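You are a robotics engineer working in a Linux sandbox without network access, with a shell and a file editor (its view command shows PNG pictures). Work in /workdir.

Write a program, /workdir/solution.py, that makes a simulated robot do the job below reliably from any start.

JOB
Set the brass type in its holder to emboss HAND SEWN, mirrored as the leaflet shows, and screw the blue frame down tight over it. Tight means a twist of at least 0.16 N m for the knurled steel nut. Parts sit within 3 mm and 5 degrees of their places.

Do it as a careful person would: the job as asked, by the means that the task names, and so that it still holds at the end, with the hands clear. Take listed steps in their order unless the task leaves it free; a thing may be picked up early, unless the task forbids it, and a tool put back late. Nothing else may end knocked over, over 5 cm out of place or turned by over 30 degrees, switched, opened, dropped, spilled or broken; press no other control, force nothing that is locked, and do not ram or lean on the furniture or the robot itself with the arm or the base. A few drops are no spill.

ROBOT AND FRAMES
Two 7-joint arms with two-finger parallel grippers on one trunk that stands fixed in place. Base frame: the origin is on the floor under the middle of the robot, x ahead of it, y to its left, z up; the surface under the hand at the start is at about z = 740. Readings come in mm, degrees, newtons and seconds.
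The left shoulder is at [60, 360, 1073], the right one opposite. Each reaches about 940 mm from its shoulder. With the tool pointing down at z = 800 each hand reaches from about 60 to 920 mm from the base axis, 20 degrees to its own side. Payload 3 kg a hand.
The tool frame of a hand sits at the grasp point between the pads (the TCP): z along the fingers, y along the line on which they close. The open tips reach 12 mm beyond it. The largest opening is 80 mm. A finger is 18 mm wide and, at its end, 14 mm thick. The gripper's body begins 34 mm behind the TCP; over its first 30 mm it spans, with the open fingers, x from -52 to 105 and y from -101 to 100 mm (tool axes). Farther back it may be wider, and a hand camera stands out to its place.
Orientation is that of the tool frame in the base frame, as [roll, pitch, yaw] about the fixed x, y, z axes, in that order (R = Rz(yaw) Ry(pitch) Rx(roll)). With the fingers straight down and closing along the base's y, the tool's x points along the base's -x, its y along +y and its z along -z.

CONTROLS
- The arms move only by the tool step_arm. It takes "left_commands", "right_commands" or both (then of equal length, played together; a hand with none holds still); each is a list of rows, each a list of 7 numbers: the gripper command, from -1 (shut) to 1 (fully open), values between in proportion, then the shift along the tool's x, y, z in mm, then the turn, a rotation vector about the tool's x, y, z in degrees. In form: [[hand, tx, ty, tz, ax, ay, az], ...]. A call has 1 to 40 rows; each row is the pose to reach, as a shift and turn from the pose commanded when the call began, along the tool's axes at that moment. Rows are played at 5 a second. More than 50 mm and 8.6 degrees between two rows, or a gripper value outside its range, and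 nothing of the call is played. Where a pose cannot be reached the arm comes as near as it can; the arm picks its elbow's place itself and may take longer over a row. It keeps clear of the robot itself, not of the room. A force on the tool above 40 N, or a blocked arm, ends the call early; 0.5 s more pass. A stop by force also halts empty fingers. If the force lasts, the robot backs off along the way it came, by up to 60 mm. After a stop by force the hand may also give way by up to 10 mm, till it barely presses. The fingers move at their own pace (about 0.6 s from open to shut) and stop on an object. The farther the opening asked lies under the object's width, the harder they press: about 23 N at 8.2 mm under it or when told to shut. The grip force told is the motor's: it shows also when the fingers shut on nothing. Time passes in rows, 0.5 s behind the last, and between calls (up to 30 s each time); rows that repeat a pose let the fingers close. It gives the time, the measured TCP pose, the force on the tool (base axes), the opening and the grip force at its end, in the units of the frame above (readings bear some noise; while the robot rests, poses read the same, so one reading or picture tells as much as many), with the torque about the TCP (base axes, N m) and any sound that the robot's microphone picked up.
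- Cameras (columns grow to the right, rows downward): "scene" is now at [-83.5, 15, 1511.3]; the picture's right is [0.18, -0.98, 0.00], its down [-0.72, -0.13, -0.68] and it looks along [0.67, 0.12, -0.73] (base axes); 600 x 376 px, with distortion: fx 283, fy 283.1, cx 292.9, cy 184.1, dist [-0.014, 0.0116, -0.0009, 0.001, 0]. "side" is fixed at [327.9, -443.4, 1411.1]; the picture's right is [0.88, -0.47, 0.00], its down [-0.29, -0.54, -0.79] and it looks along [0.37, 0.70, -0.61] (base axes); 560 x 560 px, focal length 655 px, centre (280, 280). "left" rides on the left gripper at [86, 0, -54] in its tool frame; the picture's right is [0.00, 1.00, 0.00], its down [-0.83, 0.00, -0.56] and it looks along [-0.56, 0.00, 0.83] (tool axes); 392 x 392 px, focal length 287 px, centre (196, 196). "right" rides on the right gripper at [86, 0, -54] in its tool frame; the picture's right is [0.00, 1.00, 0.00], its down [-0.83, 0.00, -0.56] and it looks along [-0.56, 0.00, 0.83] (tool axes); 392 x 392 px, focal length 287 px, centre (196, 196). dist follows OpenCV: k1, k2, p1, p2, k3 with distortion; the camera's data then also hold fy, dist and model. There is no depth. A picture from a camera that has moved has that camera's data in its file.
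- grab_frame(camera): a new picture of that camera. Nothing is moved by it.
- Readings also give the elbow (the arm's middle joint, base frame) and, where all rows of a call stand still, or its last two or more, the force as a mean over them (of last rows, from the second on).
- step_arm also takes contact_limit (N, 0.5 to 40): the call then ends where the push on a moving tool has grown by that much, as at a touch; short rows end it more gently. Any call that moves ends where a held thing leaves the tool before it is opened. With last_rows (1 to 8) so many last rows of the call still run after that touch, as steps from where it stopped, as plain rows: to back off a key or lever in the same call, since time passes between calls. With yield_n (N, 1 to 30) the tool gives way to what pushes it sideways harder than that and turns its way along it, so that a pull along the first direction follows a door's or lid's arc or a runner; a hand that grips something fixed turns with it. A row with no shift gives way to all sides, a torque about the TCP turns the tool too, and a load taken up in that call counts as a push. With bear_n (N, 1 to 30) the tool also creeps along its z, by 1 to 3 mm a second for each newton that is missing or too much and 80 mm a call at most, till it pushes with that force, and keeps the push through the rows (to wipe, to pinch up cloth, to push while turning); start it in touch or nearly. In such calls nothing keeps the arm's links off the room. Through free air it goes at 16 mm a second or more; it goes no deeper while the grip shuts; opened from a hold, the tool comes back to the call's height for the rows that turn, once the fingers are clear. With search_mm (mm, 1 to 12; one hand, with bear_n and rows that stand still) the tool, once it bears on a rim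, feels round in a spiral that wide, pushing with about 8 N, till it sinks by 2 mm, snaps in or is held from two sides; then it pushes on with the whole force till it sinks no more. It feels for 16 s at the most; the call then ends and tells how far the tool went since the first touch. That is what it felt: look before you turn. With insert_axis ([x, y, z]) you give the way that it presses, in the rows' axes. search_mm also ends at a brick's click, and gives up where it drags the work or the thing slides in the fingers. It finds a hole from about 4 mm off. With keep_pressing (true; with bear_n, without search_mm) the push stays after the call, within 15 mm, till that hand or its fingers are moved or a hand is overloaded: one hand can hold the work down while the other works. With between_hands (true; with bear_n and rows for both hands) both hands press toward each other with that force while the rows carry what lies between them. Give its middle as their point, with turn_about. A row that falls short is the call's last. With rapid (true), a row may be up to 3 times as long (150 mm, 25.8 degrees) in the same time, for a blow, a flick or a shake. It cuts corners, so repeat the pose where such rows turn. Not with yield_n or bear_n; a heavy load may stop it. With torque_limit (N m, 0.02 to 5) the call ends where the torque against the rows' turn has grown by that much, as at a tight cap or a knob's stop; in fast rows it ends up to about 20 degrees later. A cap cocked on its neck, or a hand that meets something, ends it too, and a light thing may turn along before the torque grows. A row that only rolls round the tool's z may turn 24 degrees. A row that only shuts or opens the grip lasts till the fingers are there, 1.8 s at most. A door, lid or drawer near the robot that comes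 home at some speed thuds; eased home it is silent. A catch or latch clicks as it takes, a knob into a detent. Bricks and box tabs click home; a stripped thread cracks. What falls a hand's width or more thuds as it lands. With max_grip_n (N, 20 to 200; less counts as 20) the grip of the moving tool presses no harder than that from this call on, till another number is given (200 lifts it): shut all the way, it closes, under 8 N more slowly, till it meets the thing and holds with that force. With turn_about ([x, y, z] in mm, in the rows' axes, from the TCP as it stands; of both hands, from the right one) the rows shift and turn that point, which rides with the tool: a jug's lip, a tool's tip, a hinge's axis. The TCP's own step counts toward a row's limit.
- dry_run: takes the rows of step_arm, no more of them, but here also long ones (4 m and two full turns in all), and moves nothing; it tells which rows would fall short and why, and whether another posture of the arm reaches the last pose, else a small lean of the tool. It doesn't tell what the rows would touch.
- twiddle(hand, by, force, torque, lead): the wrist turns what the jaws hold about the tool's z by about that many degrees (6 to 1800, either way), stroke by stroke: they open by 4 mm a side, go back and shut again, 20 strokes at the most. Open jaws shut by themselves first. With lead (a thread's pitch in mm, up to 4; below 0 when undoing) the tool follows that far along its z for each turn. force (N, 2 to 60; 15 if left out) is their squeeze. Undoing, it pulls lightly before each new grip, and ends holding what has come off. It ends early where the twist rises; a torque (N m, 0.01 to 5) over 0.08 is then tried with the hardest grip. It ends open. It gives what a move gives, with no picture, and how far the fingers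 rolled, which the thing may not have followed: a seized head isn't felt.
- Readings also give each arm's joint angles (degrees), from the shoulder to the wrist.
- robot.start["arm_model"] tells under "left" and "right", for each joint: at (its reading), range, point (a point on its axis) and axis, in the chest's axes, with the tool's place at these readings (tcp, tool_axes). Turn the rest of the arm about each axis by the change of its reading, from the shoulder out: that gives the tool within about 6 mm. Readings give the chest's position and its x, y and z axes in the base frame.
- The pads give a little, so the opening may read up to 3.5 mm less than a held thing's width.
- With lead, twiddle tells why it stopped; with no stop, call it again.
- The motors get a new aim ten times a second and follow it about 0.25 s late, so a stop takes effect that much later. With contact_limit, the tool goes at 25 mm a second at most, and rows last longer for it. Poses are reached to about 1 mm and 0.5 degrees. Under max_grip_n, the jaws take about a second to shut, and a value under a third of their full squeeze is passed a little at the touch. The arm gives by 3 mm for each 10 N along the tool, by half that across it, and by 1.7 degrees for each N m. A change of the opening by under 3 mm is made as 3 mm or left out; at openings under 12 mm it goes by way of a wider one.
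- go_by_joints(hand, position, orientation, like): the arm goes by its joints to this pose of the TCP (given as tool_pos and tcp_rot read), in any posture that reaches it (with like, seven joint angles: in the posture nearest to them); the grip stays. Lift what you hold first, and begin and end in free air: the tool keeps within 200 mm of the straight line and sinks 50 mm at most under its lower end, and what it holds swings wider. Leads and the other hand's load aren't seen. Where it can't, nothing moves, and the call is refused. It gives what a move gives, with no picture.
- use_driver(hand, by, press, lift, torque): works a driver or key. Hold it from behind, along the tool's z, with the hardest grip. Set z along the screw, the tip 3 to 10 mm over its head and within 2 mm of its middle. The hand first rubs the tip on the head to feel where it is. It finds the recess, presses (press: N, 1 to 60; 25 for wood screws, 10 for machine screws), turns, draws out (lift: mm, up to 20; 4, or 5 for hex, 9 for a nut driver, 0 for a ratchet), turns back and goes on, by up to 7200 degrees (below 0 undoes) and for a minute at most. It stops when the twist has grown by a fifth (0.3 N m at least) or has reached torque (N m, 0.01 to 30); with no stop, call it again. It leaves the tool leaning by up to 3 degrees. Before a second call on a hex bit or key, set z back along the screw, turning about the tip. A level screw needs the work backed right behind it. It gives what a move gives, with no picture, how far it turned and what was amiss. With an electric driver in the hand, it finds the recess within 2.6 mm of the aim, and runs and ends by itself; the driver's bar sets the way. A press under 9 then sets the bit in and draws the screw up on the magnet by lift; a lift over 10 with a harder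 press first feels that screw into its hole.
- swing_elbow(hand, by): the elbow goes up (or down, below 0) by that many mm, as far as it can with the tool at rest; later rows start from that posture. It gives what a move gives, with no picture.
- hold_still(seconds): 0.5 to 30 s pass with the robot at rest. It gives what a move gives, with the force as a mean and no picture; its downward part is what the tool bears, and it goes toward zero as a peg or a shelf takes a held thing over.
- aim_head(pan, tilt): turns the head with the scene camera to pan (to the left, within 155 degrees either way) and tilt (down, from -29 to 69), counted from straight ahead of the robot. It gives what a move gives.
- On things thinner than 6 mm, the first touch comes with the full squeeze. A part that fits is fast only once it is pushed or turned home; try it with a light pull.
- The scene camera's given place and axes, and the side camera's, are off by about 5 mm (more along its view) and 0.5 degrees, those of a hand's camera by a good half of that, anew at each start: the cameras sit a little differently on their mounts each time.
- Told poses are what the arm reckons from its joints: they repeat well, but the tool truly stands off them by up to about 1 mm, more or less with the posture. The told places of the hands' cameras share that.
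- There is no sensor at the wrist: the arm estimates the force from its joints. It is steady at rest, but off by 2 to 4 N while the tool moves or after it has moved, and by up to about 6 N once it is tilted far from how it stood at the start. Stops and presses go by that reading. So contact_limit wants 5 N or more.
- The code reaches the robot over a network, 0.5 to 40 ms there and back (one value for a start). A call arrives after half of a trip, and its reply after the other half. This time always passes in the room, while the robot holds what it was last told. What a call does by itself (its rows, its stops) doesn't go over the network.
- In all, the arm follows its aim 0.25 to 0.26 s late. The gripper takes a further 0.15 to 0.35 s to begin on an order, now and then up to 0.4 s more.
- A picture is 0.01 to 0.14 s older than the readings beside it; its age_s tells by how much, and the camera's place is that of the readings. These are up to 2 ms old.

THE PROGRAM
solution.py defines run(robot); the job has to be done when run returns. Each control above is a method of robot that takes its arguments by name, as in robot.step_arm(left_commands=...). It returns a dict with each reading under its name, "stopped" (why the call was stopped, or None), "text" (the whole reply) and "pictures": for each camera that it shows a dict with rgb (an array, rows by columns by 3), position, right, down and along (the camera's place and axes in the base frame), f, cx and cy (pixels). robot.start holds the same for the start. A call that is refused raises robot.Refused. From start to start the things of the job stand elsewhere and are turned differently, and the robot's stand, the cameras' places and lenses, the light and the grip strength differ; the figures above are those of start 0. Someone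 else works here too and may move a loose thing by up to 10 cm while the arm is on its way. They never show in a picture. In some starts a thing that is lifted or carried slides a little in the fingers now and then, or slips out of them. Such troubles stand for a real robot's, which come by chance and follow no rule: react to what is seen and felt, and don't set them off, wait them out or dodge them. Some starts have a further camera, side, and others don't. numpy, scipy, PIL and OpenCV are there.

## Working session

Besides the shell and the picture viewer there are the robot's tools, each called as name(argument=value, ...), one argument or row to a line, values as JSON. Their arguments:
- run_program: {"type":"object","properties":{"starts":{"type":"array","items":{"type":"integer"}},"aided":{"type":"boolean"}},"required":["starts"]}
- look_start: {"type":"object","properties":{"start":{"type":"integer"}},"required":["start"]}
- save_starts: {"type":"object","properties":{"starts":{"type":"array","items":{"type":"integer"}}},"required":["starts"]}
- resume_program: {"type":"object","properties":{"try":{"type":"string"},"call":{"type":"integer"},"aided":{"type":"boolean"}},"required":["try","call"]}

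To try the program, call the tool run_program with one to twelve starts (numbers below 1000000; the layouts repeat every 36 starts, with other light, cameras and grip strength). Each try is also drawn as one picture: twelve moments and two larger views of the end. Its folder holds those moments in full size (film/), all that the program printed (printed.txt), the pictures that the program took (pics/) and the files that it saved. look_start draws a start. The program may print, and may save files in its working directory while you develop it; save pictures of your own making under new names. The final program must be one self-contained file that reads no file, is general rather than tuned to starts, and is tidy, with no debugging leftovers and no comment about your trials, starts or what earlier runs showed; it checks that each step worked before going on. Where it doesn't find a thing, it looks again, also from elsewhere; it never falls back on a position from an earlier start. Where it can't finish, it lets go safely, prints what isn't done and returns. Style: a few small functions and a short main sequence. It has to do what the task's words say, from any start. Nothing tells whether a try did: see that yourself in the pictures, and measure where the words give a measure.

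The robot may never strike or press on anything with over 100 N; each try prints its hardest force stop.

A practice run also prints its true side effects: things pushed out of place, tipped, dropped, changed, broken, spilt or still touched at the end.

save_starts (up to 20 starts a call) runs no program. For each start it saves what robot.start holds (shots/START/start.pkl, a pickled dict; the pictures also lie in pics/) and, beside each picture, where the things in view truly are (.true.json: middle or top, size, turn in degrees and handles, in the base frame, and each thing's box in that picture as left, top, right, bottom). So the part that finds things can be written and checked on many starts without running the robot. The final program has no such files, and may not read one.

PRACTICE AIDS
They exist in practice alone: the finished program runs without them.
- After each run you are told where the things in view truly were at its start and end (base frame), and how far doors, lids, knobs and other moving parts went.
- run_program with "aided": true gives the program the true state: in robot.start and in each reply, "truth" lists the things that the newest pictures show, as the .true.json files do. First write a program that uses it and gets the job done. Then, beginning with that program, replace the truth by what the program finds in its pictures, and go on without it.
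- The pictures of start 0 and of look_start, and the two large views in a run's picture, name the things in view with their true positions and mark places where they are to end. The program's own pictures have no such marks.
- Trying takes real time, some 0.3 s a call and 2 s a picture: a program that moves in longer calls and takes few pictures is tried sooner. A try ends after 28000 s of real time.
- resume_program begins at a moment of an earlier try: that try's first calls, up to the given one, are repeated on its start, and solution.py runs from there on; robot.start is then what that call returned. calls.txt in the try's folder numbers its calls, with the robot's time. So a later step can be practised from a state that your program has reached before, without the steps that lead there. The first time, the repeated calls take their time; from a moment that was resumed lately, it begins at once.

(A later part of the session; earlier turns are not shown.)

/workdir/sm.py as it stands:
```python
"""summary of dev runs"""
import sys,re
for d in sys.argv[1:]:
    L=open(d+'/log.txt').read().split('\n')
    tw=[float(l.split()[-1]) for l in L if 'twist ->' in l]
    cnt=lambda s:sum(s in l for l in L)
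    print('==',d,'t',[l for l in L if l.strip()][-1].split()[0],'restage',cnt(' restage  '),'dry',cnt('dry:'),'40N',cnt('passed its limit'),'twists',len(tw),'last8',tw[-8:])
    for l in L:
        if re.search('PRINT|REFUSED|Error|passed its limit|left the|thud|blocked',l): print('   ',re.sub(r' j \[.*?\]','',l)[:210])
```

run_program(
  starts=[276,277,278,279,280,281,282,283,284,285,286,287],
  aided=true,
)

```text
start 276: the program ran to its end; ended at 1111 s after 671 calls; force stops 0; side effects: none; picture: runs/042_start276/film.png
truly, at the start (base frame, mm): type holder middle [645.0, 156.0, 758.0], turned -84.0 degrees; diamond type block middle [520.0, 470.0, 764.0], turned -119.0 degrees; letter n type block middle [508.0, 559.0, 756.0], turned -161.0 degrees; letter w type block middle [595.0, 467.0, 764.0], turned -150.0 degrees; letter e type block middle [593.0, -215.0, 756.0], turned -1.0 degrees; letter s type block middle [835.0, 322.0, 756.0], turned 156.0 degrees; blank space block middle [415.0, 315.0, 753.0], turned 97.0 degrees; letter d type block middle [352.0, -164.0, 756.0], turned -8.0 degrees; letter n type block middle [369.0, 282.0, 756.0], turned 74.0 degrees; letter a type block middle [644.0, -137.0, 764.0], turned 81.0 degrees; letter h type block middle [390.0, 228.0, 756.0], turned 97.0 degrees; diamond type block middle [433.0, -23.0, 756.0], turned -145.0 degrees; blue clamp frame middle [515.0, 150.0, 756.0], turned -90.0 degrees; knurled steel nut middle [722.0, -201.0, 745.0], turned 121.0 degrees; knurled steel nut middle [529.0, -37.0, 753.0], turned 136.0 degrees; letter t type block middle [596.0, -93.0, 764.0], turned -93.0 degrees
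truly, at the end (base frame, mm): type holder middle [642.0, 156.0, 758.0], turned -84.0 degrees; diamond type block middle [603.0, 66.0, 768.0], turned -84.0 degrees; letter n type block middle [598.0, 119.0, 768.0], turned 96.0 degrees; letter w type block middle [590.0, 200.0, 768.0], turned -84.0 degrees; letter e type block middle [592.0, 180.0, 768.0], turned -84.0 degrees; letter s type block middle [593.0, 164.0, 768.0], turned -84.0 degrees; blank space block middle [595.0, 150.0, 765.0], turned 96.0 degrees; letter d type block middle [596.0, 136.0, 768.0], turned -84.0 degrees; letter n type block middle [587.0, 221.0, 768.0], turned 96.0 degrees; letter a type block middle [600.0, 101.0, 768.0], turned -84.0 degrees; letter h type block middle [601.0, 83.0, 768.0], turned -84.0 degrees; diamond type block middle [586.0, 236.0, 768.0], turned -84.0 degrees; blue clamp frame middle [595.0, 150.0, 765.0], turned -84.0 degrees; knurled steel nut middle [608.0, 23.0, 773.0], turned -177.0 degrees; knurled steel nut middle [582.0, 279.0, 773.0], turned -111.0 degrees; bare handle rod middle [565.0, -570.0, 860.0], turned -90.0 degrees
Setting right: the S slipped out of the fingers
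Setting right: the H slipped out of the fingers
t 1110.9 calls 671 pics 121 cpu 123

start 277: the program ran to its end; ended at 915 s after 546 calls; force stops 0; side effects: none; picture: runs/042_start277/film.png
truly, at the start (base frame, mm): type holder middle [647.0, 289.0, 758.0], turned -86.0 degrees; diamond type block middle [368.0, 427.0, 756.0], turned -146.0 degrees; letter n type block middle [727.0, 608.0, 764.0], turned 145.0 degrees; letter w type block middle [612.0, 517.0, 764.0], turned -80.0 degrees; letter e type block middle [482.0, 110.0, 756.0], turned -124.0 degrees; letter s type block middle [435.0, 435.0, 756.0], turned -27.0 degrees; blank space block middle [812.0, 532.0, 753.0], turned 176.0 degrees; letter d type block middle [691.0, -25.0, 764.0], turned -46.0 degrees; letter n type block middle [479.0, 559.0, 756.0], turned -30.0 degrees; letter a type block middle [370.0, 127.0, 756.0], turned 12.0 degrees; letter h type block middle [396.0, 513.0, 756.0], turned -100.0 degrees; diamond type block middle [519.0, -84.0, 756.0], turned -3.0 degrees; blue clamp frame middle [509.0, 291.0, 756.0], turned -90.0 degrees; knurled steel nut middle [363.0, 299.0, 745.0], turned -5.0 degrees; knurled steel nut middle [456.0, 67.0, 745.0], turned 157.0 degrees; letter m type block middle [545.0, 45.0, 764.0], turned -90.0 degrees
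truly, at the end (base frame, mm): type holder middle [643.0, 285.0, 758.0], turned -86.0 degrees; diamond type block middle [590.0, 367.0, 768.0], turned 94.0 degrees; letter n type block middle [597.0, 249.0, 768.0], turned 94.0 degrees; letter w type block middle [592.0, 331.0, 768.0], turned -86.0 degrees; letter e type block middle [594.0, 311.0, 768.0], turned -86.0 degrees; letter s type block middle [594.0, 295.0, 768.0], turned -86.0 degrees; blank space block middle [596.0, 281.0, 765.0], turned -86.0 degrees; letter d type block middle [596.0, 266.0, 768.0], turned -86.0 degrees; letter n type block middle [591.0, 352.0, 768.0], turned -86.0 degrees; letter a type block middle [599.0, 232.0, 768.0], turned -87.0 degrees; letter h type block middle [599.0, 214.0, 768.0], turned -86.0 degrees; diamond type block middle [600.0, 198.0, 768.0], turned -87.0 degrees; blue clamp frame middle [595.0, 282.0, 765.0], turned -87.0 degrees; knurled steel nut middle [588.0, 410.0, 773.0], turned 90.0 degrees; knurled steel nut middle [603.0, 154.0, 773.0], turned -142.0 degrees; bare handle rod middle [565.0, -420.0, 860.0], turned -90.0 degrees
Setting right: the fingers did not shut on the nut
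Stopped, as the nut is tight, but not down on the frame. Not in place: nut
t 914.7 calls 546 pics 105 cpu 104

start 278: the program ran to its end; ended at 1073 s after 630 calls; force stops 1, the hardest at 40 N; side effects: none; picture: runs/042_start278/film.png
truly, at the start (base frame, mm): type holder middle [637.0, 95.0, 758.0], turned -92.0 degrees; diamond type block middle [570.0, 284.0, 764.0], turned 111.0 degrees; letter n type block middle [787.0, 264.0, 756.0], turned -17.0 degrees; letter w type block middle [836.0, 311.0, 756.0], turned 87.0 degrees; letter e type block middle [762.0, -123.0, 756.0], turned 34.0 degrees; letter s type block middle [399.0, 163.0, 756.0], turned -179.0 degrees; blank space block middle [727.0, 351.0, 753.0], turned 113.0 degrees; letter d type block middle [657.0, -85.0, 764.0], turned 143.0 degrees; letter n type block middle [579.0, 458.0, 756.0], turned -149.0 degrees; letter a type block middle [639.0, -260.0, 749.0], turned 110.0 degrees; letter h type block middle [599.0, 336.0, 764.0], turned -88.0 degrees; diamond type block middle [396.0, -102.0, 756.0], turned -13.0 degrees; blue clamp frame middle [504.0, 90.0, 756.0], turned -93.0 degrees; knurled steel nut middle [737.0, -207.0, 745.0], turned -47.0 degrees; knurled steel nut middle [548.0, -105.0, 753.0], turned -113.0 degrees; letter b type block middle [531.0, 338.0, 764.0], turned -86.0 degrees
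truly, at the end (base frame, mm): type holder middle [635.0, 93.0, 758.0], turned -93.0 degrees; diamond type block middle [591.0, 181.0, 768.0], turned 88.0 degrees; letter n type block middle [586.0, 63.0, 768.0], turned 88.0 degrees; letter w type block middle [590.0, 145.0, 768.0], turned -92.0 degrees; letter e type block middle [589.0, 124.0, 768.0], turned -92.0 degrees; letter s type block middle [588.0, 109.0, 768.0], turned -92.0 degrees; blank space block middle [587.0, 95.0, 765.0], turned 88.0 degrees; letter d type block middle [587.0, 80.0, 768.0], turned -92.0 degrees; letter n type block middle [590.0, 165.0, 768.0], turned 88.0 degrees; letter a type block middle [585.0, 45.0, 768.0], turned -92.0 degrees; letter h type block middle [585.0, 27.0, 768.0], turned -92.0 degrees; diamond type block middle [584.0, 10.0, 768.0], turned -93.0 degrees; blue clamp frame middle [587.0, 95.0, 765.0], turned -92.0 degrees; knurled steel nut middle [582.0, -33.0, 773.0], turned 72.0 degrees; knurled steel nut middle [593.0, 224.0, 773.0], turned -9.0 degrees; bare handle rod middle [565.0, -620.0, 860.0], turned -90.0 degrees
Setting right: the nut is no longer where it was
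t 1072.5 calls 630 pics 118 cpu 121

start 279: the program ran to its end; ended at 915 s after 556 calls; force stops 0; side effects: none; picture: runs/042_start279/film.png
truly, at the start (base frame, mm): type holder middle [638.0, 256.0, 758.0], turned -91.0 degrees; diamond type block middle [459.0, 619.0, 756.0], turned 146.0 degrees; letter n type block middle [668.0, 559.0, 764.0], turned -123.0 degrees; letter w type block middle [652.0, 431.0, 764.0], turned 2.0 degrees; letter e type block middle [542.0, -126.0, 756.0], turned -143.0 degrees; letter s type block middle [740.0, 451.0, 756.0], turned -60.0 degrees; blank space block middle [619.0, 551.0, 761.0], turned 146.0 degrees; letter d type block middle [602.0, 69.0, 764.0], turned -50.0 degrees; letter n type block middle [786.0, 497.0, 756.0], turned 56.0 degrees; letter a type block middle [472.0, -125.0, 756.0], turned -9.0 degrees; letter h type block middle [351.0, 484.0, 756.0], turned 70.0 degrees; diamond type block middle [388.0, 168.0, 756.0], turned 16.0 degrees; blue clamp frame middle [499.0, 260.0, 756.0], turned -89.0 degrees; knurled steel nut middle [635.0, -117.0, 745.0], turned -94.0 degrees; knurled steel nut middle [729.0, -60.0, 745.0], turned 68.0 degrees; letter m type block middle [532.0, 8.0, 764.0], turned -92.0 degrees
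truly, at the end (base frame, mm): type holder middle [638.0, 255.0, 758.0], turned -91.0 degrees; diamond type block middle [589.0, 172.0, 768.0], turned 89.0 degrees; letter n type block middle [591.0, 326.0, 768.0], turned 89.0 degrees; letter w type block middle [591.0, 305.0, 768.0], turned -91.0 degrees; letter e type block middle [591.0, 285.0, 768.0], turned -91.0 degrees; letter s type block middle [590.0, 269.0, 768.0], turned -91.0 degrees; blank space block middle [590.0, 255.0, 765.0], turned 89.0 degrees; letter d type block middle [590.0, 241.0, 768.0], turned -91.0 degrees; letter n type block middle [590.0, 224.0, 768.0], turned 89.0 degrees; letter a type block middle [589.0, 206.0, 768.0], turned -91.0 degrees; letter h type block middle [589.0, 188.0, 768.0], turned 89.0 degrees; diamond type block middle [591.0, 341.0, 768.0], turned 89.0 degrees; blue clamp frame middle [590.0, 257.0, 765.0], turned -91.0 degrees; knurled steel nut middle [588.0, 128.0, 773.0], turned 4.0 degrees; knurled steel nut middle [592.0, 384.0, 773.0], turned -179.0 degrees; bare handle rod middle [565.0, -470.0, 860.0], turned -90.0 degrees
Setting right: the N slipped out of the fingers
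t 914.7 calls 556 pics 103 cpu 104

start 280: the program ran to its end; ended at 1059 s after 624 calls; force stops 0; side effects: none; picture: runs/042_start280/film.png
truly, at the start (base frame, mm): type holder middle [680.0, 145.0, 758.0], turned -86.0 degrees; diamond type block middle [524.0, 505.0, 756.0], turned 125.0 degrees; letter n type block middle [541.0, 426.0, 764.0], turned -97.0 degrees; letter w type block middle [549.0, 348.0, 764.0], turned 22.0 degrees; letter e type block middle [485.0, -160.0, 748.0], turned -7.0 degrees; letter s type block middle [437.0, 233.0, 756.0], turned 75.0 degrees; blank space block middle [679.0, 466.0, 761.0], turned 141.0 degrees; letter d type block middle [547.0, -44.0, 764.0], turned -29.0 degrees; letter n type block middle [347.0, 274.0, 756.0], turned 7.0 degrees; letter a type block middle [742.0, -89.0, 756.0], turned -157.0 degrees; letter h type block middle [768.0, 471.0, 756.0], turned 93.0 degrees; diamond type block middle [420.0, -99.0, 756.0], turned -100.0 degrees; blue clamp frame middle [511.0, 149.0, 756.0], turned -90.0 degrees; knurled steel nut middle [417.0, 170.0, 745.0], turned -75.0 degrees; knurled steel nut middle [672.0, -144.0, 753.0], turned 78.0 degrees; letter t type block middle [605.0, -105.0, 764.0], turned -90.0 degrees
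truly, at the end (base frame, mm): type holder middle [674.0, 140.0, 758.0], turned -87.0 degrees; diamond type block middle [632.0, 52.0, 768.0], turned 93.0 degrees; letter n type block middle [622.0, 207.0, 768.0], turned -87.0 degrees; letter w type block middle [624.0, 186.0, 768.0], turned -87.0 degrees; letter e type block middle [625.0, 166.0, 768.0], turned -87.0 degrees; letter s type block middle [626.0, 150.0, 768.0], turned -87.0 degrees; blank space block middle [627.0, 136.0, 765.0], turned 93.0 degrees; letter d type block middle [627.0, 121.0, 768.0], turned -87.0 degrees; letter n type block middle [629.0, 104.0, 768.0], turned -87.0 degrees; letter a type block middle [630.0, 87.0, 768.0], turned -87.0 degrees; letter h type block middle [631.0, 69.0, 768.0], turned 93.0 degrees; diamond type block middle [622.0, 222.0, 768.0], turned -87.0 degrees; blue clamp frame middle [627.0, 138.0, 765.0], turned -87.0 degrees; knurled steel nut middle [619.0, 265.0, 773.0], turned 19.0 degrees; knurled steel nut middle [634.0, 9.0, 773.0], turned 175.0 degrees; bare handle rod middle [565.0, -570.0, 860.0], turned -90.0 degrees
Stopped, as the nut is tight, but not down on the frame. Not in place: nut
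t 1058.5 calls 624 pics 122 cpu 131

start 281: the program ran to its end; ended at 758 s after 418 calls; force stops 0; side effects: none; picture: runs/042_start281/film.png
truly, at the start (base frame, mm): type holder middle [711.0, 139.0, 758.0], turned 92.0 degrees; diamond type block middle [593.0, 592.0, 756.0], turned 105.0 degrees; letter n type block middle [689.0, 499.0, 764.0], turned -146.0 degrees; letter w type block middle [585.0, 493.0, 764.0], turned -96.0 degrees; letter e type block middle [462.0, 159.0, 756.0], turned 38.0 degrees; letter s type block middle [404.0, 224.0, 756.0], turned -69.0 degrees; blank space block middle [448.0, 107.0, 753.0], turned -2.0 degrees; letter d type block middle [382.0, -65.0, 756.0], turned 78.0 degrees; letter n type block middle [705.0, 449.0, 764.0], turned 110.0 degrees; letter a type block middle [683.0, -83.0, 764.0], turned -32.0 degrees; letter h type block middle [792.0, 378.0, 756.0], turned 161.0 degrees; diamond type block middle [561.0, -35.0, 756.0], turned -124.0 degrees; blue clamp frame middle [578.0, 143.0, 756.0], turned -89.0 degrees; knurled steel nut middle [438.0, -159.0, 745.0], turned -32.0 degrees; knurled steel nut middle [853.0, -124.0, 745.0], turned 111.0 degrees; letter b type block middle [581.0, 427.0, 764.0], turned -86.0 degrees
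truly, at the end (base frame, mm): type holder middle [711.0, 139.0, 758.0], turned 92.0 degrees; diamond type block middle [593.0, 592.0, 756.0], turned 105.0 degrees; letter n type block middle [689.0, 499.0, 764.0], turned -146.0 degrees; letter w type block middle [585.0, 493.0, 764.0], turned -96.0 degrees; letter e type block middle [462.0, 159.0, 756.0], turned 38.0 degrees; letter s type block middle [404.0, 224.0, 756.0], turned -69.0 degrees; blank space block middle [448.0, 107.0, 753.0], turned -2.0 degrees; letter d type block middle [382.0, -65.0, 756.0], turned 78.0 degrees; letter n type block middle [705.0, 449.0, 764.0], turned 110.0 degrees; letter a type block middle [683.0, -83.0, 764.0], turned -32.0 degrees; letter h type block middle [792.0, 378.0, 756.0], turned 161.0 degrees; diamond type block middle [390.0, 38.0, 756.0], turned -148.0 degrees; blue clamp frame middle [578.0, 143.0, 756.0], turned -89.0 degrees; knurled steel nut middle [438.0, -159.0, 745.0], turned -32.0 degrees; knurled steel nut middle [853.0, -124.0, 745.0], turned 111.0 degrees; bare handle rod middle [615.0, -570.0, 860.0], turned -90.0 degrees
Stopped, as the diamond does not come to hand. Not in place: diamond, N, W, E, S, blank, D, N, A, H, diamond, frame, nut, nut
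t 758.4 calls 418 pics 100 cpu 162

start 282: the program ran to its end; ended at 1251 s after 728 calls; force stops 0; side effects: none; picture: runs/042_start282/film.png
truly, at the start (base frame, mm): type holder middle [637.0, 102.0, 758.0], turned -92.0 degrees; diamond type block middle [644.0, 298.0, 764.0], turned -162.0 degrees; letter n type block middle [451.0, 280.0, 756.0], turned -104.0 degrees; letter w type block middle [572.0, 496.0, 756.0], turned 110.0 degrees; letter e type block middle [534.0, -111.0, 764.0], turned -99.0 degrees; letter s type block middle [750.0, 163.0, 756.0], turned -99.0 degrees; blank space block middle [502.0, 310.0, 757.0], turned 115.0 degrees; letter d type block middle [549.0, -289.0, 756.0], turned -41.0 degrees; letter n type block middle [379.0, 355.0, 756.0], turned 79.0 degrees; letter a type block middle [586.0, -114.0, 764.0], turned 120.0 degrees; letter h type block middle [730.0, 486.0, 756.0], turned 59.0 degrees; diamond type block middle [761.0, -271.0, 756.0], turned 114.0 degrees; blue clamp frame middle [510.0, 82.0, 756.0], turned -94.0 degrees; knurled steel nut middle [408.0, 166.0, 745.0], turned 88.0 degrees; knurled steel nut middle [698.0, -223.0, 745.0], turned 75.0 degrees; letter b type block middle [545.0, 355.0, 764.0], turned -90.0 degrees
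truly, at the end (base frame, mm): type holder middle [634.0, 101.0, 758.0], turned -92.0 degrees; diamond type block middle [589.0, 188.0, 768.0], turned 88.0 degrees; letter n type block middle [589.0, 173.0, 768.0], turned -92.0 degrees; letter w type block middle [588.0, 152.0, 768.0], turned -92.0 degrees; letter e type block middle [587.0, 132.0, 768.0], turned -92.0 degrees; letter s type block middle [587.0, 116.0, 768.0], turned -92.0 degrees; blank space block middle [586.0, 102.0, 765.0], turned 88.0 degrees; letter d type block middle [586.0, 87.0, 768.0], turned -92.0 degrees; letter n type block middle [585.0, 70.0, 768.0], turned 88.0 degrees; letter a type block middle [585.0, 53.0, 768.0], turned -92.0 degrees; letter h type block middle [585.0, 35.0, 768.0], turned 88.0 degrees; diamond type block middle [584.0, 18.0, 768.0], turned -92.0 degrees; blue clamp frame middle [587.0, 102.0, 765.0], turned -92.0 degrees; knurled steel nut middle [591.0, 231.0, 773.0], turned 179.0 degrees; knurled steel nut middle [582.0, -25.0, 773.0], turned 32.0 degrees; bare handle rod middle [565.0, -620.0, 860.0], turned -90.0 degrees
Setting right: the E slipped out of the fingers
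t 1250.8 calls 728 pics 146 cpu 149

start 283: the program ran to its end; ended at 1000 s after 600 calls; force stops 0; side effects: none; picture: runs/042_start283/film.png
truly, at the start (base frame, mm): type holder middle [641.0, 202.0, 758.0], turned -90.0 degrees; diamond type block middle [432.0, 508.0, 756.0], turned -154.0 degrees; letter n type block middle [518.0, 508.0, 764.0], turned -29.0 degrees; letter w type block middle [396.0, 219.0, 756.0], turned 14.0 degrees; letter e type block middle [447.0, 118.0, 756.0], turned 112.0 degrees; letter s type block middle [651.0, 466.0, 764.0], turned 137.0 degrees; blank space block middle [418.0, 284.0, 753.0], turned 15.0 degrees; letter d type block middle [351.0, -23.0, 756.0], turned 62.0 degrees; letter n type block middle [597.0, 489.0, 764.0], turned 10.0 degrees; letter a type block middle [634.0, -6.0, 764.0], turned -103.0 degrees; letter h type block middle [397.0, 108.0, 756.0], turned -87.0 degrees; diamond type block middle [513.0, -156.0, 764.0], turned 98.0 degrees; blue clamp frame middle [515.0, 200.0, 756.0], turned -90.0 degrees; knurled steel nut middle [674.0, -1.0, 753.0], turned -98.0 degrees; knurled steel nut middle [808.0, -90.0, 745.0], turned 48.0 degrees; letter b type block middle [545.0, 455.0, 764.0], turned -90.0 degrees
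truly, at the end (base frame, mm): type holder middle [638.0, 200.0, 758.0], turned -90.0 degrees; diamond type block middle [590.0, 285.0, 768.0], turned 90.0 degrees; letter n type block middle [590.0, 167.0, 768.0], turned -90.0 degrees; letter w type block middle [590.0, 249.0, 768.0], turned -90.0 degrees; letter e type block middle [590.0, 229.0, 768.0], turned -90.0 degrees; letter s type block middle [590.0, 213.0, 768.0], turned -90.0 degrees; blank space block middle [590.0, 199.0, 765.0], turned -90.0 degrees; letter d type block middle [590.0, 184.0, 768.0], turned -90.0 degrees; letter n type block middle [590.0, 270.0, 768.0], turned -90.0 degrees; letter a type block middle [590.0, 150.0, 768.0], turned -90.0 degrees; letter h type block middle [590.0, 132.0, 768.0], turned -90.0 degrees; diamond type block middle [590.0, 114.0, 768.0], turned 90.0 degrees; blue clamp frame middle [591.0, 199.0, 765.0], turned -90.0 degrees; knurled steel nut middle [590.0, 328.0, 773.0], turned 5.0 degrees; knurled steel nut middle [590.0, 71.0, 773.0], turned 46.0 degrees; bare handle rod middle [565.0, -520.0, 860.0], turned -90.0 degrees
Setting right: the D is no longer where it was
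Setting right: the frame slipped out of the fingers
t 1000.4 calls 600 pics 112 cpu 112

start 284: the program ran to its end; ended at 1196 s after 725 calls; force stops 0; side effects: none; picture: runs/042_start284/film.png
truly, at the start (base frame, mm): type holder middle [678.0, 242.0, 758.0], turned -87.0 degrees; diamond type block middle [415.0, 269.0, 756.0], turned -113.0 degrees; letter n type block middle [471.0, 469.0, 756.0], turned -56.0 degrees; letter w type block middle [677.0, 525.0, 764.0], turned 60.0 degrees; letter e type block middle [755.0, -44.0, 756.0], turned -127.0 degrees; letter s type block middle [609.0, 487.0, 764.0], turned -77.0 degrees; blank space block middle [743.0, 517.0, 753.0], turned 148.0 degrees; letter d type block middle [393.0, 199.0, 756.0], turned -66.0 degrees; letter n type block middle [490.0, 196.0, 756.0], turned -11.0 degrees; letter a type block middle [780.0, -123.0, 756.0], turned -129.0 degrees; letter h type block middle [766.0, 425.0, 756.0], turned 134.0 degrees; diamond type block middle [555.0, -76.0, 764.0], turned -19.0 degrees; blue clamp frame middle [546.0, 262.0, 756.0], turned -89.0 degrees; knurled steel nut middle [378.0, 89.0, 745.0], turned -140.0 degrees; knurled steel nut middle [548.0, -150.0, 745.0], turned 11.0 degrees; letter m type block middle [545.0, -5.0, 764.0], turned -90.0 degrees
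truly, at the end (base frame, mm): type holder middle [677.0, 242.0, 758.0], turned -87.0 degrees; diamond type block middle [625.0, 324.0, 768.0], turned -87.0 degrees; letter n type block middle [631.0, 207.0, 768.0], turned -87.0 degrees; letter w type block middle [627.0, 288.0, 768.0], turned -87.0 degrees; letter e type block middle [628.0, 268.0, 768.0], turned -87.0 degrees; letter s type block middle [629.0, 252.0, 768.0], turned -87.0 degrees; blank space block middle [629.0, 238.0, 765.0], turned 93.0 degrees; letter d type block middle [630.0, 223.0, 768.0], turned -87.0 degrees; letter n type block middle [625.0, 309.0, 768.0], turned -87.0 degrees; letter a type block middle [633.0, 189.0, 768.0], turned -87.0 degrees; letter h type block middle [633.0, 171.0, 768.0], turned 93.0 degrees; diamond type block middle [635.0, 154.0, 768.0], turned -86.0 degrees; blue clamp frame middle [630.0, 239.0, 765.0], turned -87.0 degrees; knurled steel nut middle [622.0, 367.0, 773.0], turned -1.0 degrees; knurled steel nut middle [637.0, 111.0, 773.0], turned 166.0 degrees; bare handle rod middle [565.0, -470.0, 860.0], turned -90.0 degrees
Setting right: the H slipped out of the fingers
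Setting right: the H slipped out of the fingers
Setting right: the nut slipped out of the fingers
Setting right: the nut slipped out of the fingers
t 1196.2 calls 725 pics 135 cpu 135

start 285: the program ran to its end; ended at 924 s after 570 calls; force stops 0; side effects: none; picture: runs/042_start285/film.png
truly, at the start (base frame, mm): type holder middle [413.0, 183.0, 758.0], turned 85.0 degrees; diamond type block middle [796.0, 279.0, 756.0], turned 158.0 degrees; letter n type block middle [636.0, 309.0, 756.0], turned -21.0 degrees; letter w type block middle [803.0, 531.0, 756.0], turned -77.0 degrees; letter e type block middle [756.0, 179.0, 756.0], turned 134.0 degrees; letter s type block middle [714.0, 629.0, 756.0], turned 49.0 degrees; blank space block middle [684.0, 303.0, 753.0], turned -9.0 degrees; letter d type block middle [628.0, 187.0, 756.0], turned -27.0 degrees; letter n type block middle [478.0, 473.0, 756.0], turned -140.0 degrees; letter a type block middle [457.0, 7.0, 756.0], turned -86.0 degrees; letter h type block middle [733.0, 267.0, 756.0], turned 15.0 degrees; diamond type block middle [561.0, 49.0, 756.0], turned 101.0 degrees; blue clamp frame middle [556.0, 221.0, 756.0], turned -94.0 degrees; knurled steel nut middle [642.0, -31.0, 753.0], turned 12.0 degrees; knurled steel nut middle [807.0, 140.0, 745.0], turned 35.0 degrees; letter m type block middle [656.0, 26.0, 764.0], turned -93.0 degrees
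truly, at the end (base frame, mm): type holder middle [411.0, 183.0, 758.0], turned 85.0 degrees; diamond type block middle [465.0, 263.0, 768.0], turned 85.0 degrees; letter n type block middle [452.0, 109.0, 768.0], turned -95.0 degrees; letter w type block middle [454.0, 130.0, 768.0], turned 85.0 degrees; letter e type block middle [456.0, 150.0, 768.0], turned 85.0 degrees; letter s type block middle [457.0, 166.0, 768.0], turned 85.0 degrees; blank space block middle [458.0, 180.0, 765.0], turned -95.0 degrees; letter d type block middle [460.0, 194.0, 768.0], turned 85.0 degrees; letter n type block middle [461.0, 211.0, 768.0], turned 85.0 degrees; letter a type block middle [462.0, 229.0, 768.0], turned 85.0 degrees; letter h type block middle [464.0, 247.0, 768.0], turned -95.0 degrees; diamond type block middle [450.0, 94.0, 768.0], turned 85.0 degrees; blue clamp frame middle [458.0, 179.0, 765.0], turned -95.0 degrees; knurled steel nut middle [447.0, 51.0, 773.0], turned 93.0 degrees; knurled steel nut middle [469.0, 307.0, 773.0], turned 78.0 degrees; bare handle rod middle [615.0, -470.0, 860.0], turned -90.0 degrees
t 923.9 calls 570 pics 100 cpu 103

start 286: the program ran to its end; ended at 1010 s after 606 calls; force stops 0; side effects: none; picture: runs/042_start286/film.png
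truly, at the start (base frame, mm): type holder middle [732.0, 136.0, 758.0], turned -93.0 degrees; diamond type block middle [769.0, 351.0, 756.0], turned 16.0 degrees; letter n type block middle [654.0, 566.0, 756.0], turned 14.0 degrees; letter w type block middle [490.0, 106.0, 756.0], turned 47.0 degrees; letter e type block middle [583.0, -67.0, 764.0], turned 89.0 degrees; letter s type block middle [578.0, 511.0, 748.0], turned 45.0 degrees; blank space block middle [402.0, 267.0, 753.0], turned -43.0 degrees; letter d type block middle [665.0, -59.0, 764.0], turned -150.0 degrees; letter n type block middle [817.0, 405.0, 756.0], turned 87.0 degrees; letter a type block middle [430.0, 183.0, 756.0], turned 151.0 degrees; letter h type block middle [812.0, 348.0, 756.0], turned -83.0 degrees; diamond type block middle [786.0, -92.0, 756.0], turned -156.0 degrees; blue clamp frame middle [580.0, 166.0, 756.0], turned -89.0 degrees; knurled steel nut middle [494.0, -8.0, 745.0], turned -72.0 degrees; knurled steel nut middle [511.0, -85.0, 745.0], turned -177.0 degrees; letter b type block middle [586.0, 405.0, 764.0], turned -87.0 degrees
truly, at the end (base frame, mm): type holder middle [732.0, 135.0, 758.0], turned -93.0 degrees; diamond type block middle [688.0, 222.0, 768.0], turned -93.0 degrees; letter n type block middle [682.0, 105.0, 768.0], turned -93.0 degrees; letter w type block middle [687.0, 186.0, 768.0], turned -93.0 degrees; letter e type block middle [686.0, 166.0, 768.0], turned -93.0 degrees; letter s type block middle [685.0, 150.0, 768.0], turned -93.0 degrees; blank space block middle [684.0, 136.0, 765.0], turned -93.0 degrees; letter d type block middle [683.0, 122.0, 768.0], turned -93.0 degrees; letter n type block middle [688.0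, 207.0, 768.0], turned 87.0 degrees; letter a type block middle [682.0, 87.0, 768.0], turned -93.0 degrees; letter h type block middle [681.0, 69.0, 768.0], turned -93.0 degrees; diamond type block middle [680.0, 52.0, 768.0], turned -93.0 degrees; blue clamp frame middle [684.0, 137.0, 765.0], turned -92.0 degrees; knurled steel nut middle [690.0, 265.0, 773.0], turned 19.0 degrees; knurled steel nut middle [678.0, 9.0, 773.0], turned -88.0 degrees; bare handle rod middle [615.0, -570.0, 860.0], turned -90.0 degrees
Setting right: the nut is no longer where it was
t 1010.4 calls 606 pics 116 cpu 120

start 287: the program ran to its end; ended at 863 s after 518 calls; force stops 0; side effects: none; picture: runs/042_start287/film.png
truly, at the start (base frame, mm): type holder middle [671.0, 148.0, 758.0], turned -90.0 degrees; diamond type block middle [738.0, 323.0, 756.0], turned 26.0 degrees; letter n type block middle [670.0, 381.0, 764.0], turned 77.0 degrees; letter w type block middle [434.0, 466.0, 756.0], turned 68.0 degrees; letter e type block middle [709.0, -208.0, 756.0], turned -35.0 degrees; letter s type block middle [759.0, 467.0, 756.0], turned -141.0 degrees; blank space block middle [643.0, 549.0, 753.0], turned -52.0 degrees; letter d type block middle [375.0, 2.0, 756.0], turned -173.0 degrees; letter n type block middle [399.0, 286.0, 756.0], turned 71.0 degrees; letter a type block middle [443.0, 169.0, 756.0], turned 132.0 degrees; letter h type block middle [429.0, 414.0, 756.0], turned -86.0 degrees; diamond type block middle [767.0, -50.0, 756.0], turned 42.0 degrees; blue clamp frame middle [547.0, 161.0, 756.0], turned -91.0 degrees; knurled steel nut middle [554.0, -161.0, 753.0], turned 178.0 degrees; knurled steel nut middle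 [703.0, -117.0, 753.0], turned -73.0 degrees; letter b type block middle [545.0, 405.0, 764.0], turned -90.0 degrees
truly, at the end (base frame, mm): type holder middle [668.0, 143.0, 758.0], turned -89.0 degrees; diamond type block middle [619.0, 228.0, 768.0], turned 91.0 degrees; letter n type block middle [619.0, 213.0, 768.0], turned 91.0 degrees; letter w type block middle [620.0, 192.0, 768.0], turned -89.0 degrees; letter e type block middle [620.0, 172.0, 768.0], turned -89.0 degrees; letter s type block middle [620.0, 156.0, 768.0], turned -89.0 degrees; blank space block middle [621.0, 142.0, 765.0], turned -89.0 degrees; letter d type block middle [621.0, 127.0, 768.0], turned -89.0 degrees; letter n type block middle [621.0, 110.0, 768.0], turned 91.0 degrees; letter a type block middle [621.0, 93.0, 768.0], turned -89.0 degrees; letter h type block middle [622.0, 75.0, 768.0], turned -89.0 degrees; diamond type block middle [622.0, 58.0, 768.0], turned -89.0 degrees; blue clamp frame middle [621.0, 143.0, 765.0], turned -89.0 degrees; knurled steel nut middle [619.0, 271.0, 773.0], turned -92.0 degrees; knurled steel nut middle [703.0, -117.0, 753.0], turned -73.0 degrees; bare handle rod middle [565.0, -570.0, 860.0], turned -90.0 degrees
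Setting right: the fingers did not shut on the nut
Stopped, as the nut is tight, but not down on the frame. Not in place: nut, nut
t 863.2 calls 518 pics 109 cpu 114
```

```bash
cd /workdir; python3 sm.py runs/042_* | cut -c1-230 | grep -v "held thing left" ; grep -v " pic \| fit " runs/042_start281/log.txt | grep -v "  \. [lr] " | sed -n '/set_block/,$p' | cut -c1-190 | head -50
```

```text
== runs/042_start276 t 1110.9 restage 5 dry 1 40N 0 twists 49 last8 [0.28, 0.03, 0.05, 0.11, 0.14, 0.28, -0.04, 0.07]
     349.0 #209  PRINT Setting right: the S slipped out of the fingers
     565.4 #339  PRINT Setting right: the H slipped out of the fingers
== runs/042_start277 t 914.7 restage 1 dry 0 40N 0 twists 40 last8 [-0.05, 0.16, 0.16, 0.25, 0.07, -0.01, 0.17, 0.29]
     727.1 #430  PRINT Setting right: the fingers did not shut on the nut
     907.1 #542  PRINT Stopped, as the nut is tight, but not down on the frame. Not in place: nut
== runs/042_start278 t 1072.5 restage 7 dry 0 40N 1 twists 40 last8 [0.32, 0.24, 0.04, 0.13, 0.25, 0.34, 0.05, 0.11]
     801.8 #459    . l 2  [591.8 221.8 781. ] F [-0.5  1.3  0.1] Tz -0.17 w 24.3 0.3 stopped in row 1 (left hand): the force on the tool passed its limit at 40 N (the readings are from after the stop); the commande
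     861.1 #503  PRINT Setting right: the nut is no longer where it was
== runs/042_start279 t 914.7 restage 3 dry 0 40N 0 twists 40 last8 [0.18, 0.07, 0.18, 0.37, 0.35, 0.04, 0.12, 0.18]
     414.2 #250  PRINT Setting right: the N slipped out of the fingers
== runs/042_start280 t 1058.5 restage 3 dry 0 40N 0 twists 40 last8 [-0.03, 0.03, 0.21, 0.34, 0.27, 0.01, 0.08, 0.23]
    1050.8 #620  PRINT Stopped, as the nut is tight, but not down on the frame. Not in place: nut
== runs/042_start281 t 758.4 restage 18 dry 0 40N 0 twists 0 last8 []
     746.2 #414  PRINT Stopped, as the diamond does not come to hand. Not in place: diamond, N, W, E, S, blank, D, N, A, H, diamond, frame, nut, nut
== runs/042_start282 t 1250.8 restage 7 dry 0 40N 0 twists 40 last8 [0.41, -0.03, 0.12, 0.3, 0.37, 0.29, 0.02, 0.15]
     333.8 #203  PRINT Setting right: the E slipped out of the fingers
== runs/042_start283 t 1000.4 restage 4 dry 0 40N 0 twists 40 last8 [0.27, 0.15, 0.21, 0.13, 0.1, 0.41, 0.12, 0.04]
     473.6 #274  PRINT Setting right: the D is no longer where it was
     601.9 #364  PRINT Setting right: the frame slipped out of the fingers
== runs/042_start284 t 1196.2 restage 7 dry 0 40N 0 twists 40 last8 [0.18, 0.34, 0.14, 0.04, 0.15, 0.21, 0.31, 0.09]
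     550.6 #328  PRINT Setting right: the H slipped out of the fingers
     583.4 #350  PRINT Setting right: the H slipped out of the fingers
     897.6 #540  PRINT Setting right: the nut slipped out of the fingers
     959.2 #590  PRINT Setting right: the nut slipped out of the fingers
== runs/042_start285 t 923.9 restage 3 dry 0 40N 0 twists 49 last8 [0.15, 0.23, 0.37, -0.07, 0.11, 0.06, 0.19, 0.37]
== runs/042_start286 t 1010.4 restage 4 dry 0 40N 0 twists 40 last8 [0.15, 0.23, 0.37, 0.1, 0.11, 0.2, 0.25, 0.4]
     666.4 #399  PRINT Setting right: the nut is no longer where it was
== runs/042_start287 t 863.2 restage 5 dry 0 40N 0 twists 20 last8 [-0.06, 0.11, 0.12, 0.37, 0.21, 0.05, 0.1, 0.22]
     679.1 #401  PRINT Setting right: the fingers did not shut on the nut
     856.5 #514  PRINT Stopped, as the nut is tight, but not down on the frame. Not in place: nut, nut
  59.9 #42  set_block  0
  59.9 #42   inspect  block [587.5 592.5 740. ]
  76.5 #44    UNWIND right [ 619.8 -580.6 1080.2] [-19.   9.  -3. 106.   1.  65. -22.] None
  81.0 #49    find_block [587.5 592.5 740. ] ( )
  81.0 #49    find_block -> diamond<[593.2 592.7  -0.1] y104.2 t0.0>
  81.0 #49   inspect  block [690.  502.5 740. ]
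  89.6 #54    find_block [690.  502.5 740. ] ( )
  89.6 #54    find_block -> N<[688.6 500.2   7.9] y33.8 t0.0>
  89.6 #54   inspect  block [585. 495. 740.]
  98.2 #59    find_block [585. 495. 740.] ( )
  98.2 #59    find_block -> W<[584.9 493.5   7.9] y-95.5 t0.0>
  98.2 #59   inspect  nut [557.5 492.5 740. ]
 106.7 #64    find_nut [557.5 492.5 740. ] ( )
 113.4 #69    find_nut [557.5 492.5 740. ] ( )
 113.4 #69   inspect  block [710.  452.5 740. ]
 120.1 #74    find_block [710.  452.5 740. ] ( )
 120.1 #74    find_block -> N<[705.5 450.1   7.8] y110.0 t0.0>
 120.1 #74   inspect  block [580. 430. 740.]
 128.5 #79    find_block [580. 430. 740.] ( )
 128.5 #79    find_block -> B<[580.7 428.    7.9] y-86.1 t0.0>
 128.5 #79   inspect  block [790. 380. 740.]
 137.7 #84    find_block [790. 380. 740.] ( )
 137.7 #84    find_block -> H<[792.7 379.1  -0.1] y160.9 t0.0>
 137.7 #84   inspect  block [400. 225. 740.]
 147.7 #89    find_block [400. 225. 740.] ( )
 147.7 #89    find_block -> S<[404.5 224.1  -0.2] y-71.5 t0.0>
 147.7 #89   inspect  block [462.5 160.  740. ]
 156.6 #94    find_block [462.5 160.  740. ] ( )
 156.6 #94    find_block -> E<[462.6 159.8  -0.1] y38.0 t0.0>
 156.6 #94   inspect  block [447.5 107.5 740. ]
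 165.8 #99    find_block [447.5 107.5 740. ] ( )
 165.8 #99    find_block -> blank<[448.1 108.2  -0.1] y-2.0 t0.0>
 165.8 #99   inspect  block [555.  -32.5 740. ]
 175.5 #104    find_block [555.  -32.5 740. ] ( )
 175.5 #104    find_block -> diamond<[560.7 -34.6  -0.1] y56.0 t0.0>
 175.5 #104   inspect  block [377.5 -60.  740. ]
 184.8 #109    find_block [377.5 -60.  740. ] ( )
 184.8 #109    find_block -> D<[382.3 -64.4  -0.2] y74.6 t0.0>
 184.8 #109   inspect  block [682.5 -82.5 740. ]
 194.9 #114    find_block [682.5 -82.5 740. ] ( )
 194.9 #114    find_block -> A<[682.8 -81.7   7.9] y-32.6 t0.0>
 194.9 #114   inspect  nut [ 850. -125.  740.]
 205.4 #116    UNWIND left [ 619.8  580.6 1080. ] [-15.   9.  -7. 106.   1.  66. -22.] None
 211.2 #121    find_nut [ 850. -125.  740.] ( )
 211.2 #121    find_nut -> nut<[ 852.2 -123.1    0.3] y-3.3 t0.0>
 211.2 #121   inspect  nut [ 435.  -157.5  740. ]
 216.5 #126    find_nut [ 435.  -157.5  740. ] ( )
 216.5 #126    find_nut -> nut<[ 437.1 -158.5    0.3] y-0.0 t0.0>
 216.5 #126   restage  diamond<[560.7 -34.6  -0.1] y56.0 t0.0>
 222.1 #128    UNWIND right [ 620.  -580.1 1080.3] [-19.   9.  -3. 106.   0.  66. -22.] None
```

```bash
cd /workdir; grep "restage  \|set_down\|find_holder ->" runs/042_start281/log.txt | cut -c1-120 | head -12; cat ob.py; ls -d runs/*_start{29,65,101,137,173,209,245} 2>/dev/null; for s in 29 65 101 137 173 209 245; do for d in runs/*_start$s; do [ -f $d/printed.txt ] && echo $d $(tail -2 $d/printed.txt | cut -c1-150); done; done
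```

```text
  59.9 #42   find_holder -> holder<[757.5 140.5   0. ] y91.9 t0.0>
 216.5 #126   restage  diamond<[560.7 -34.6  -0.1] y56.0 t0.0>
 231.3 #134    set_down  left <[467.5   0.    0. ] y31.9 t0.0>
 244.6 #143   restage  diamond<[467.    0.   -0.1] y32.8 t0.0>
 258.3 #149    set_down  left <[387.5  42.5   0. ] y31.9 t0.0>
 271.6 #158   restage  diamond<[387.4  42.5  -0.1] y32.4 t0.0>
 285.0 #164    set_down  left <[475.   5.   0.] y31.9 t0.0>
 298.3 #173   restage  diamond<[475.5   5.   -0.2] y-148.0 t0.0>
 311.0 #179    set_down  left <[390.  35.   0.] y31.9 t0.0>
 329.2 #189   restage  diamond<[391.1  35.1  -0.1] y32.7 t0.0>
 341.7 #195    set_down  left <[475.    7.5   0. ] y31.9 t0.0>
 355.0 #204   restage  diamond<[474.7   7.7  -0.1] y31.5 t0.0>
"""offline bench from a state file"""
import pickle,zlib,glob,sys,time,os
from types import SimpleNamespace as NS
for f in sorted(glob.glob('/workdir/src/*.py')): exec(compile(open(f).read(),f,'exec'))
np.set_printoptions(precision=1,suppress=True,linewidth=170)
def _unpack(x):
    if isinstance(x, dict): n, s, p = x['_thing']; return Thing(n, BLOCKS.get(s) or globals()[s], p)
    if isinstance(x, (list, tuple)): return type(x)(_unpack(y) for y in x)
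    return x
def bench_of(f):
    st=pickle.loads(zlib.decompress(open(f,'rb').read())); b=Bench.__new__(Bench)
    vars(b).update({a:_unpack(v) for a,v in st['bench'].items() if a!='needed'}); b.arms=[]
    for d in st['arms']:
        a=Arm.__new__(Arm); vars(a).update(d); a.load=None; b.arms.append(a)
    b.left,b.right=b.arms; b.can_visit=lambda arm,goals: all(map(arm.reaches,goals))
    return b
def mk(name,p,yaw,R=None):
    return Thing(name,BLOCKS.get(name,NUT),shift(*p)@turn(z=yaw)@(np.eye(4) if R is None else R))
runs/019_start101
runs/019_start101 Stopped, as the nut does not get tight. Not done: the first nut, the second nut t 750.3 calls 511 pics 81 cpu 25
```

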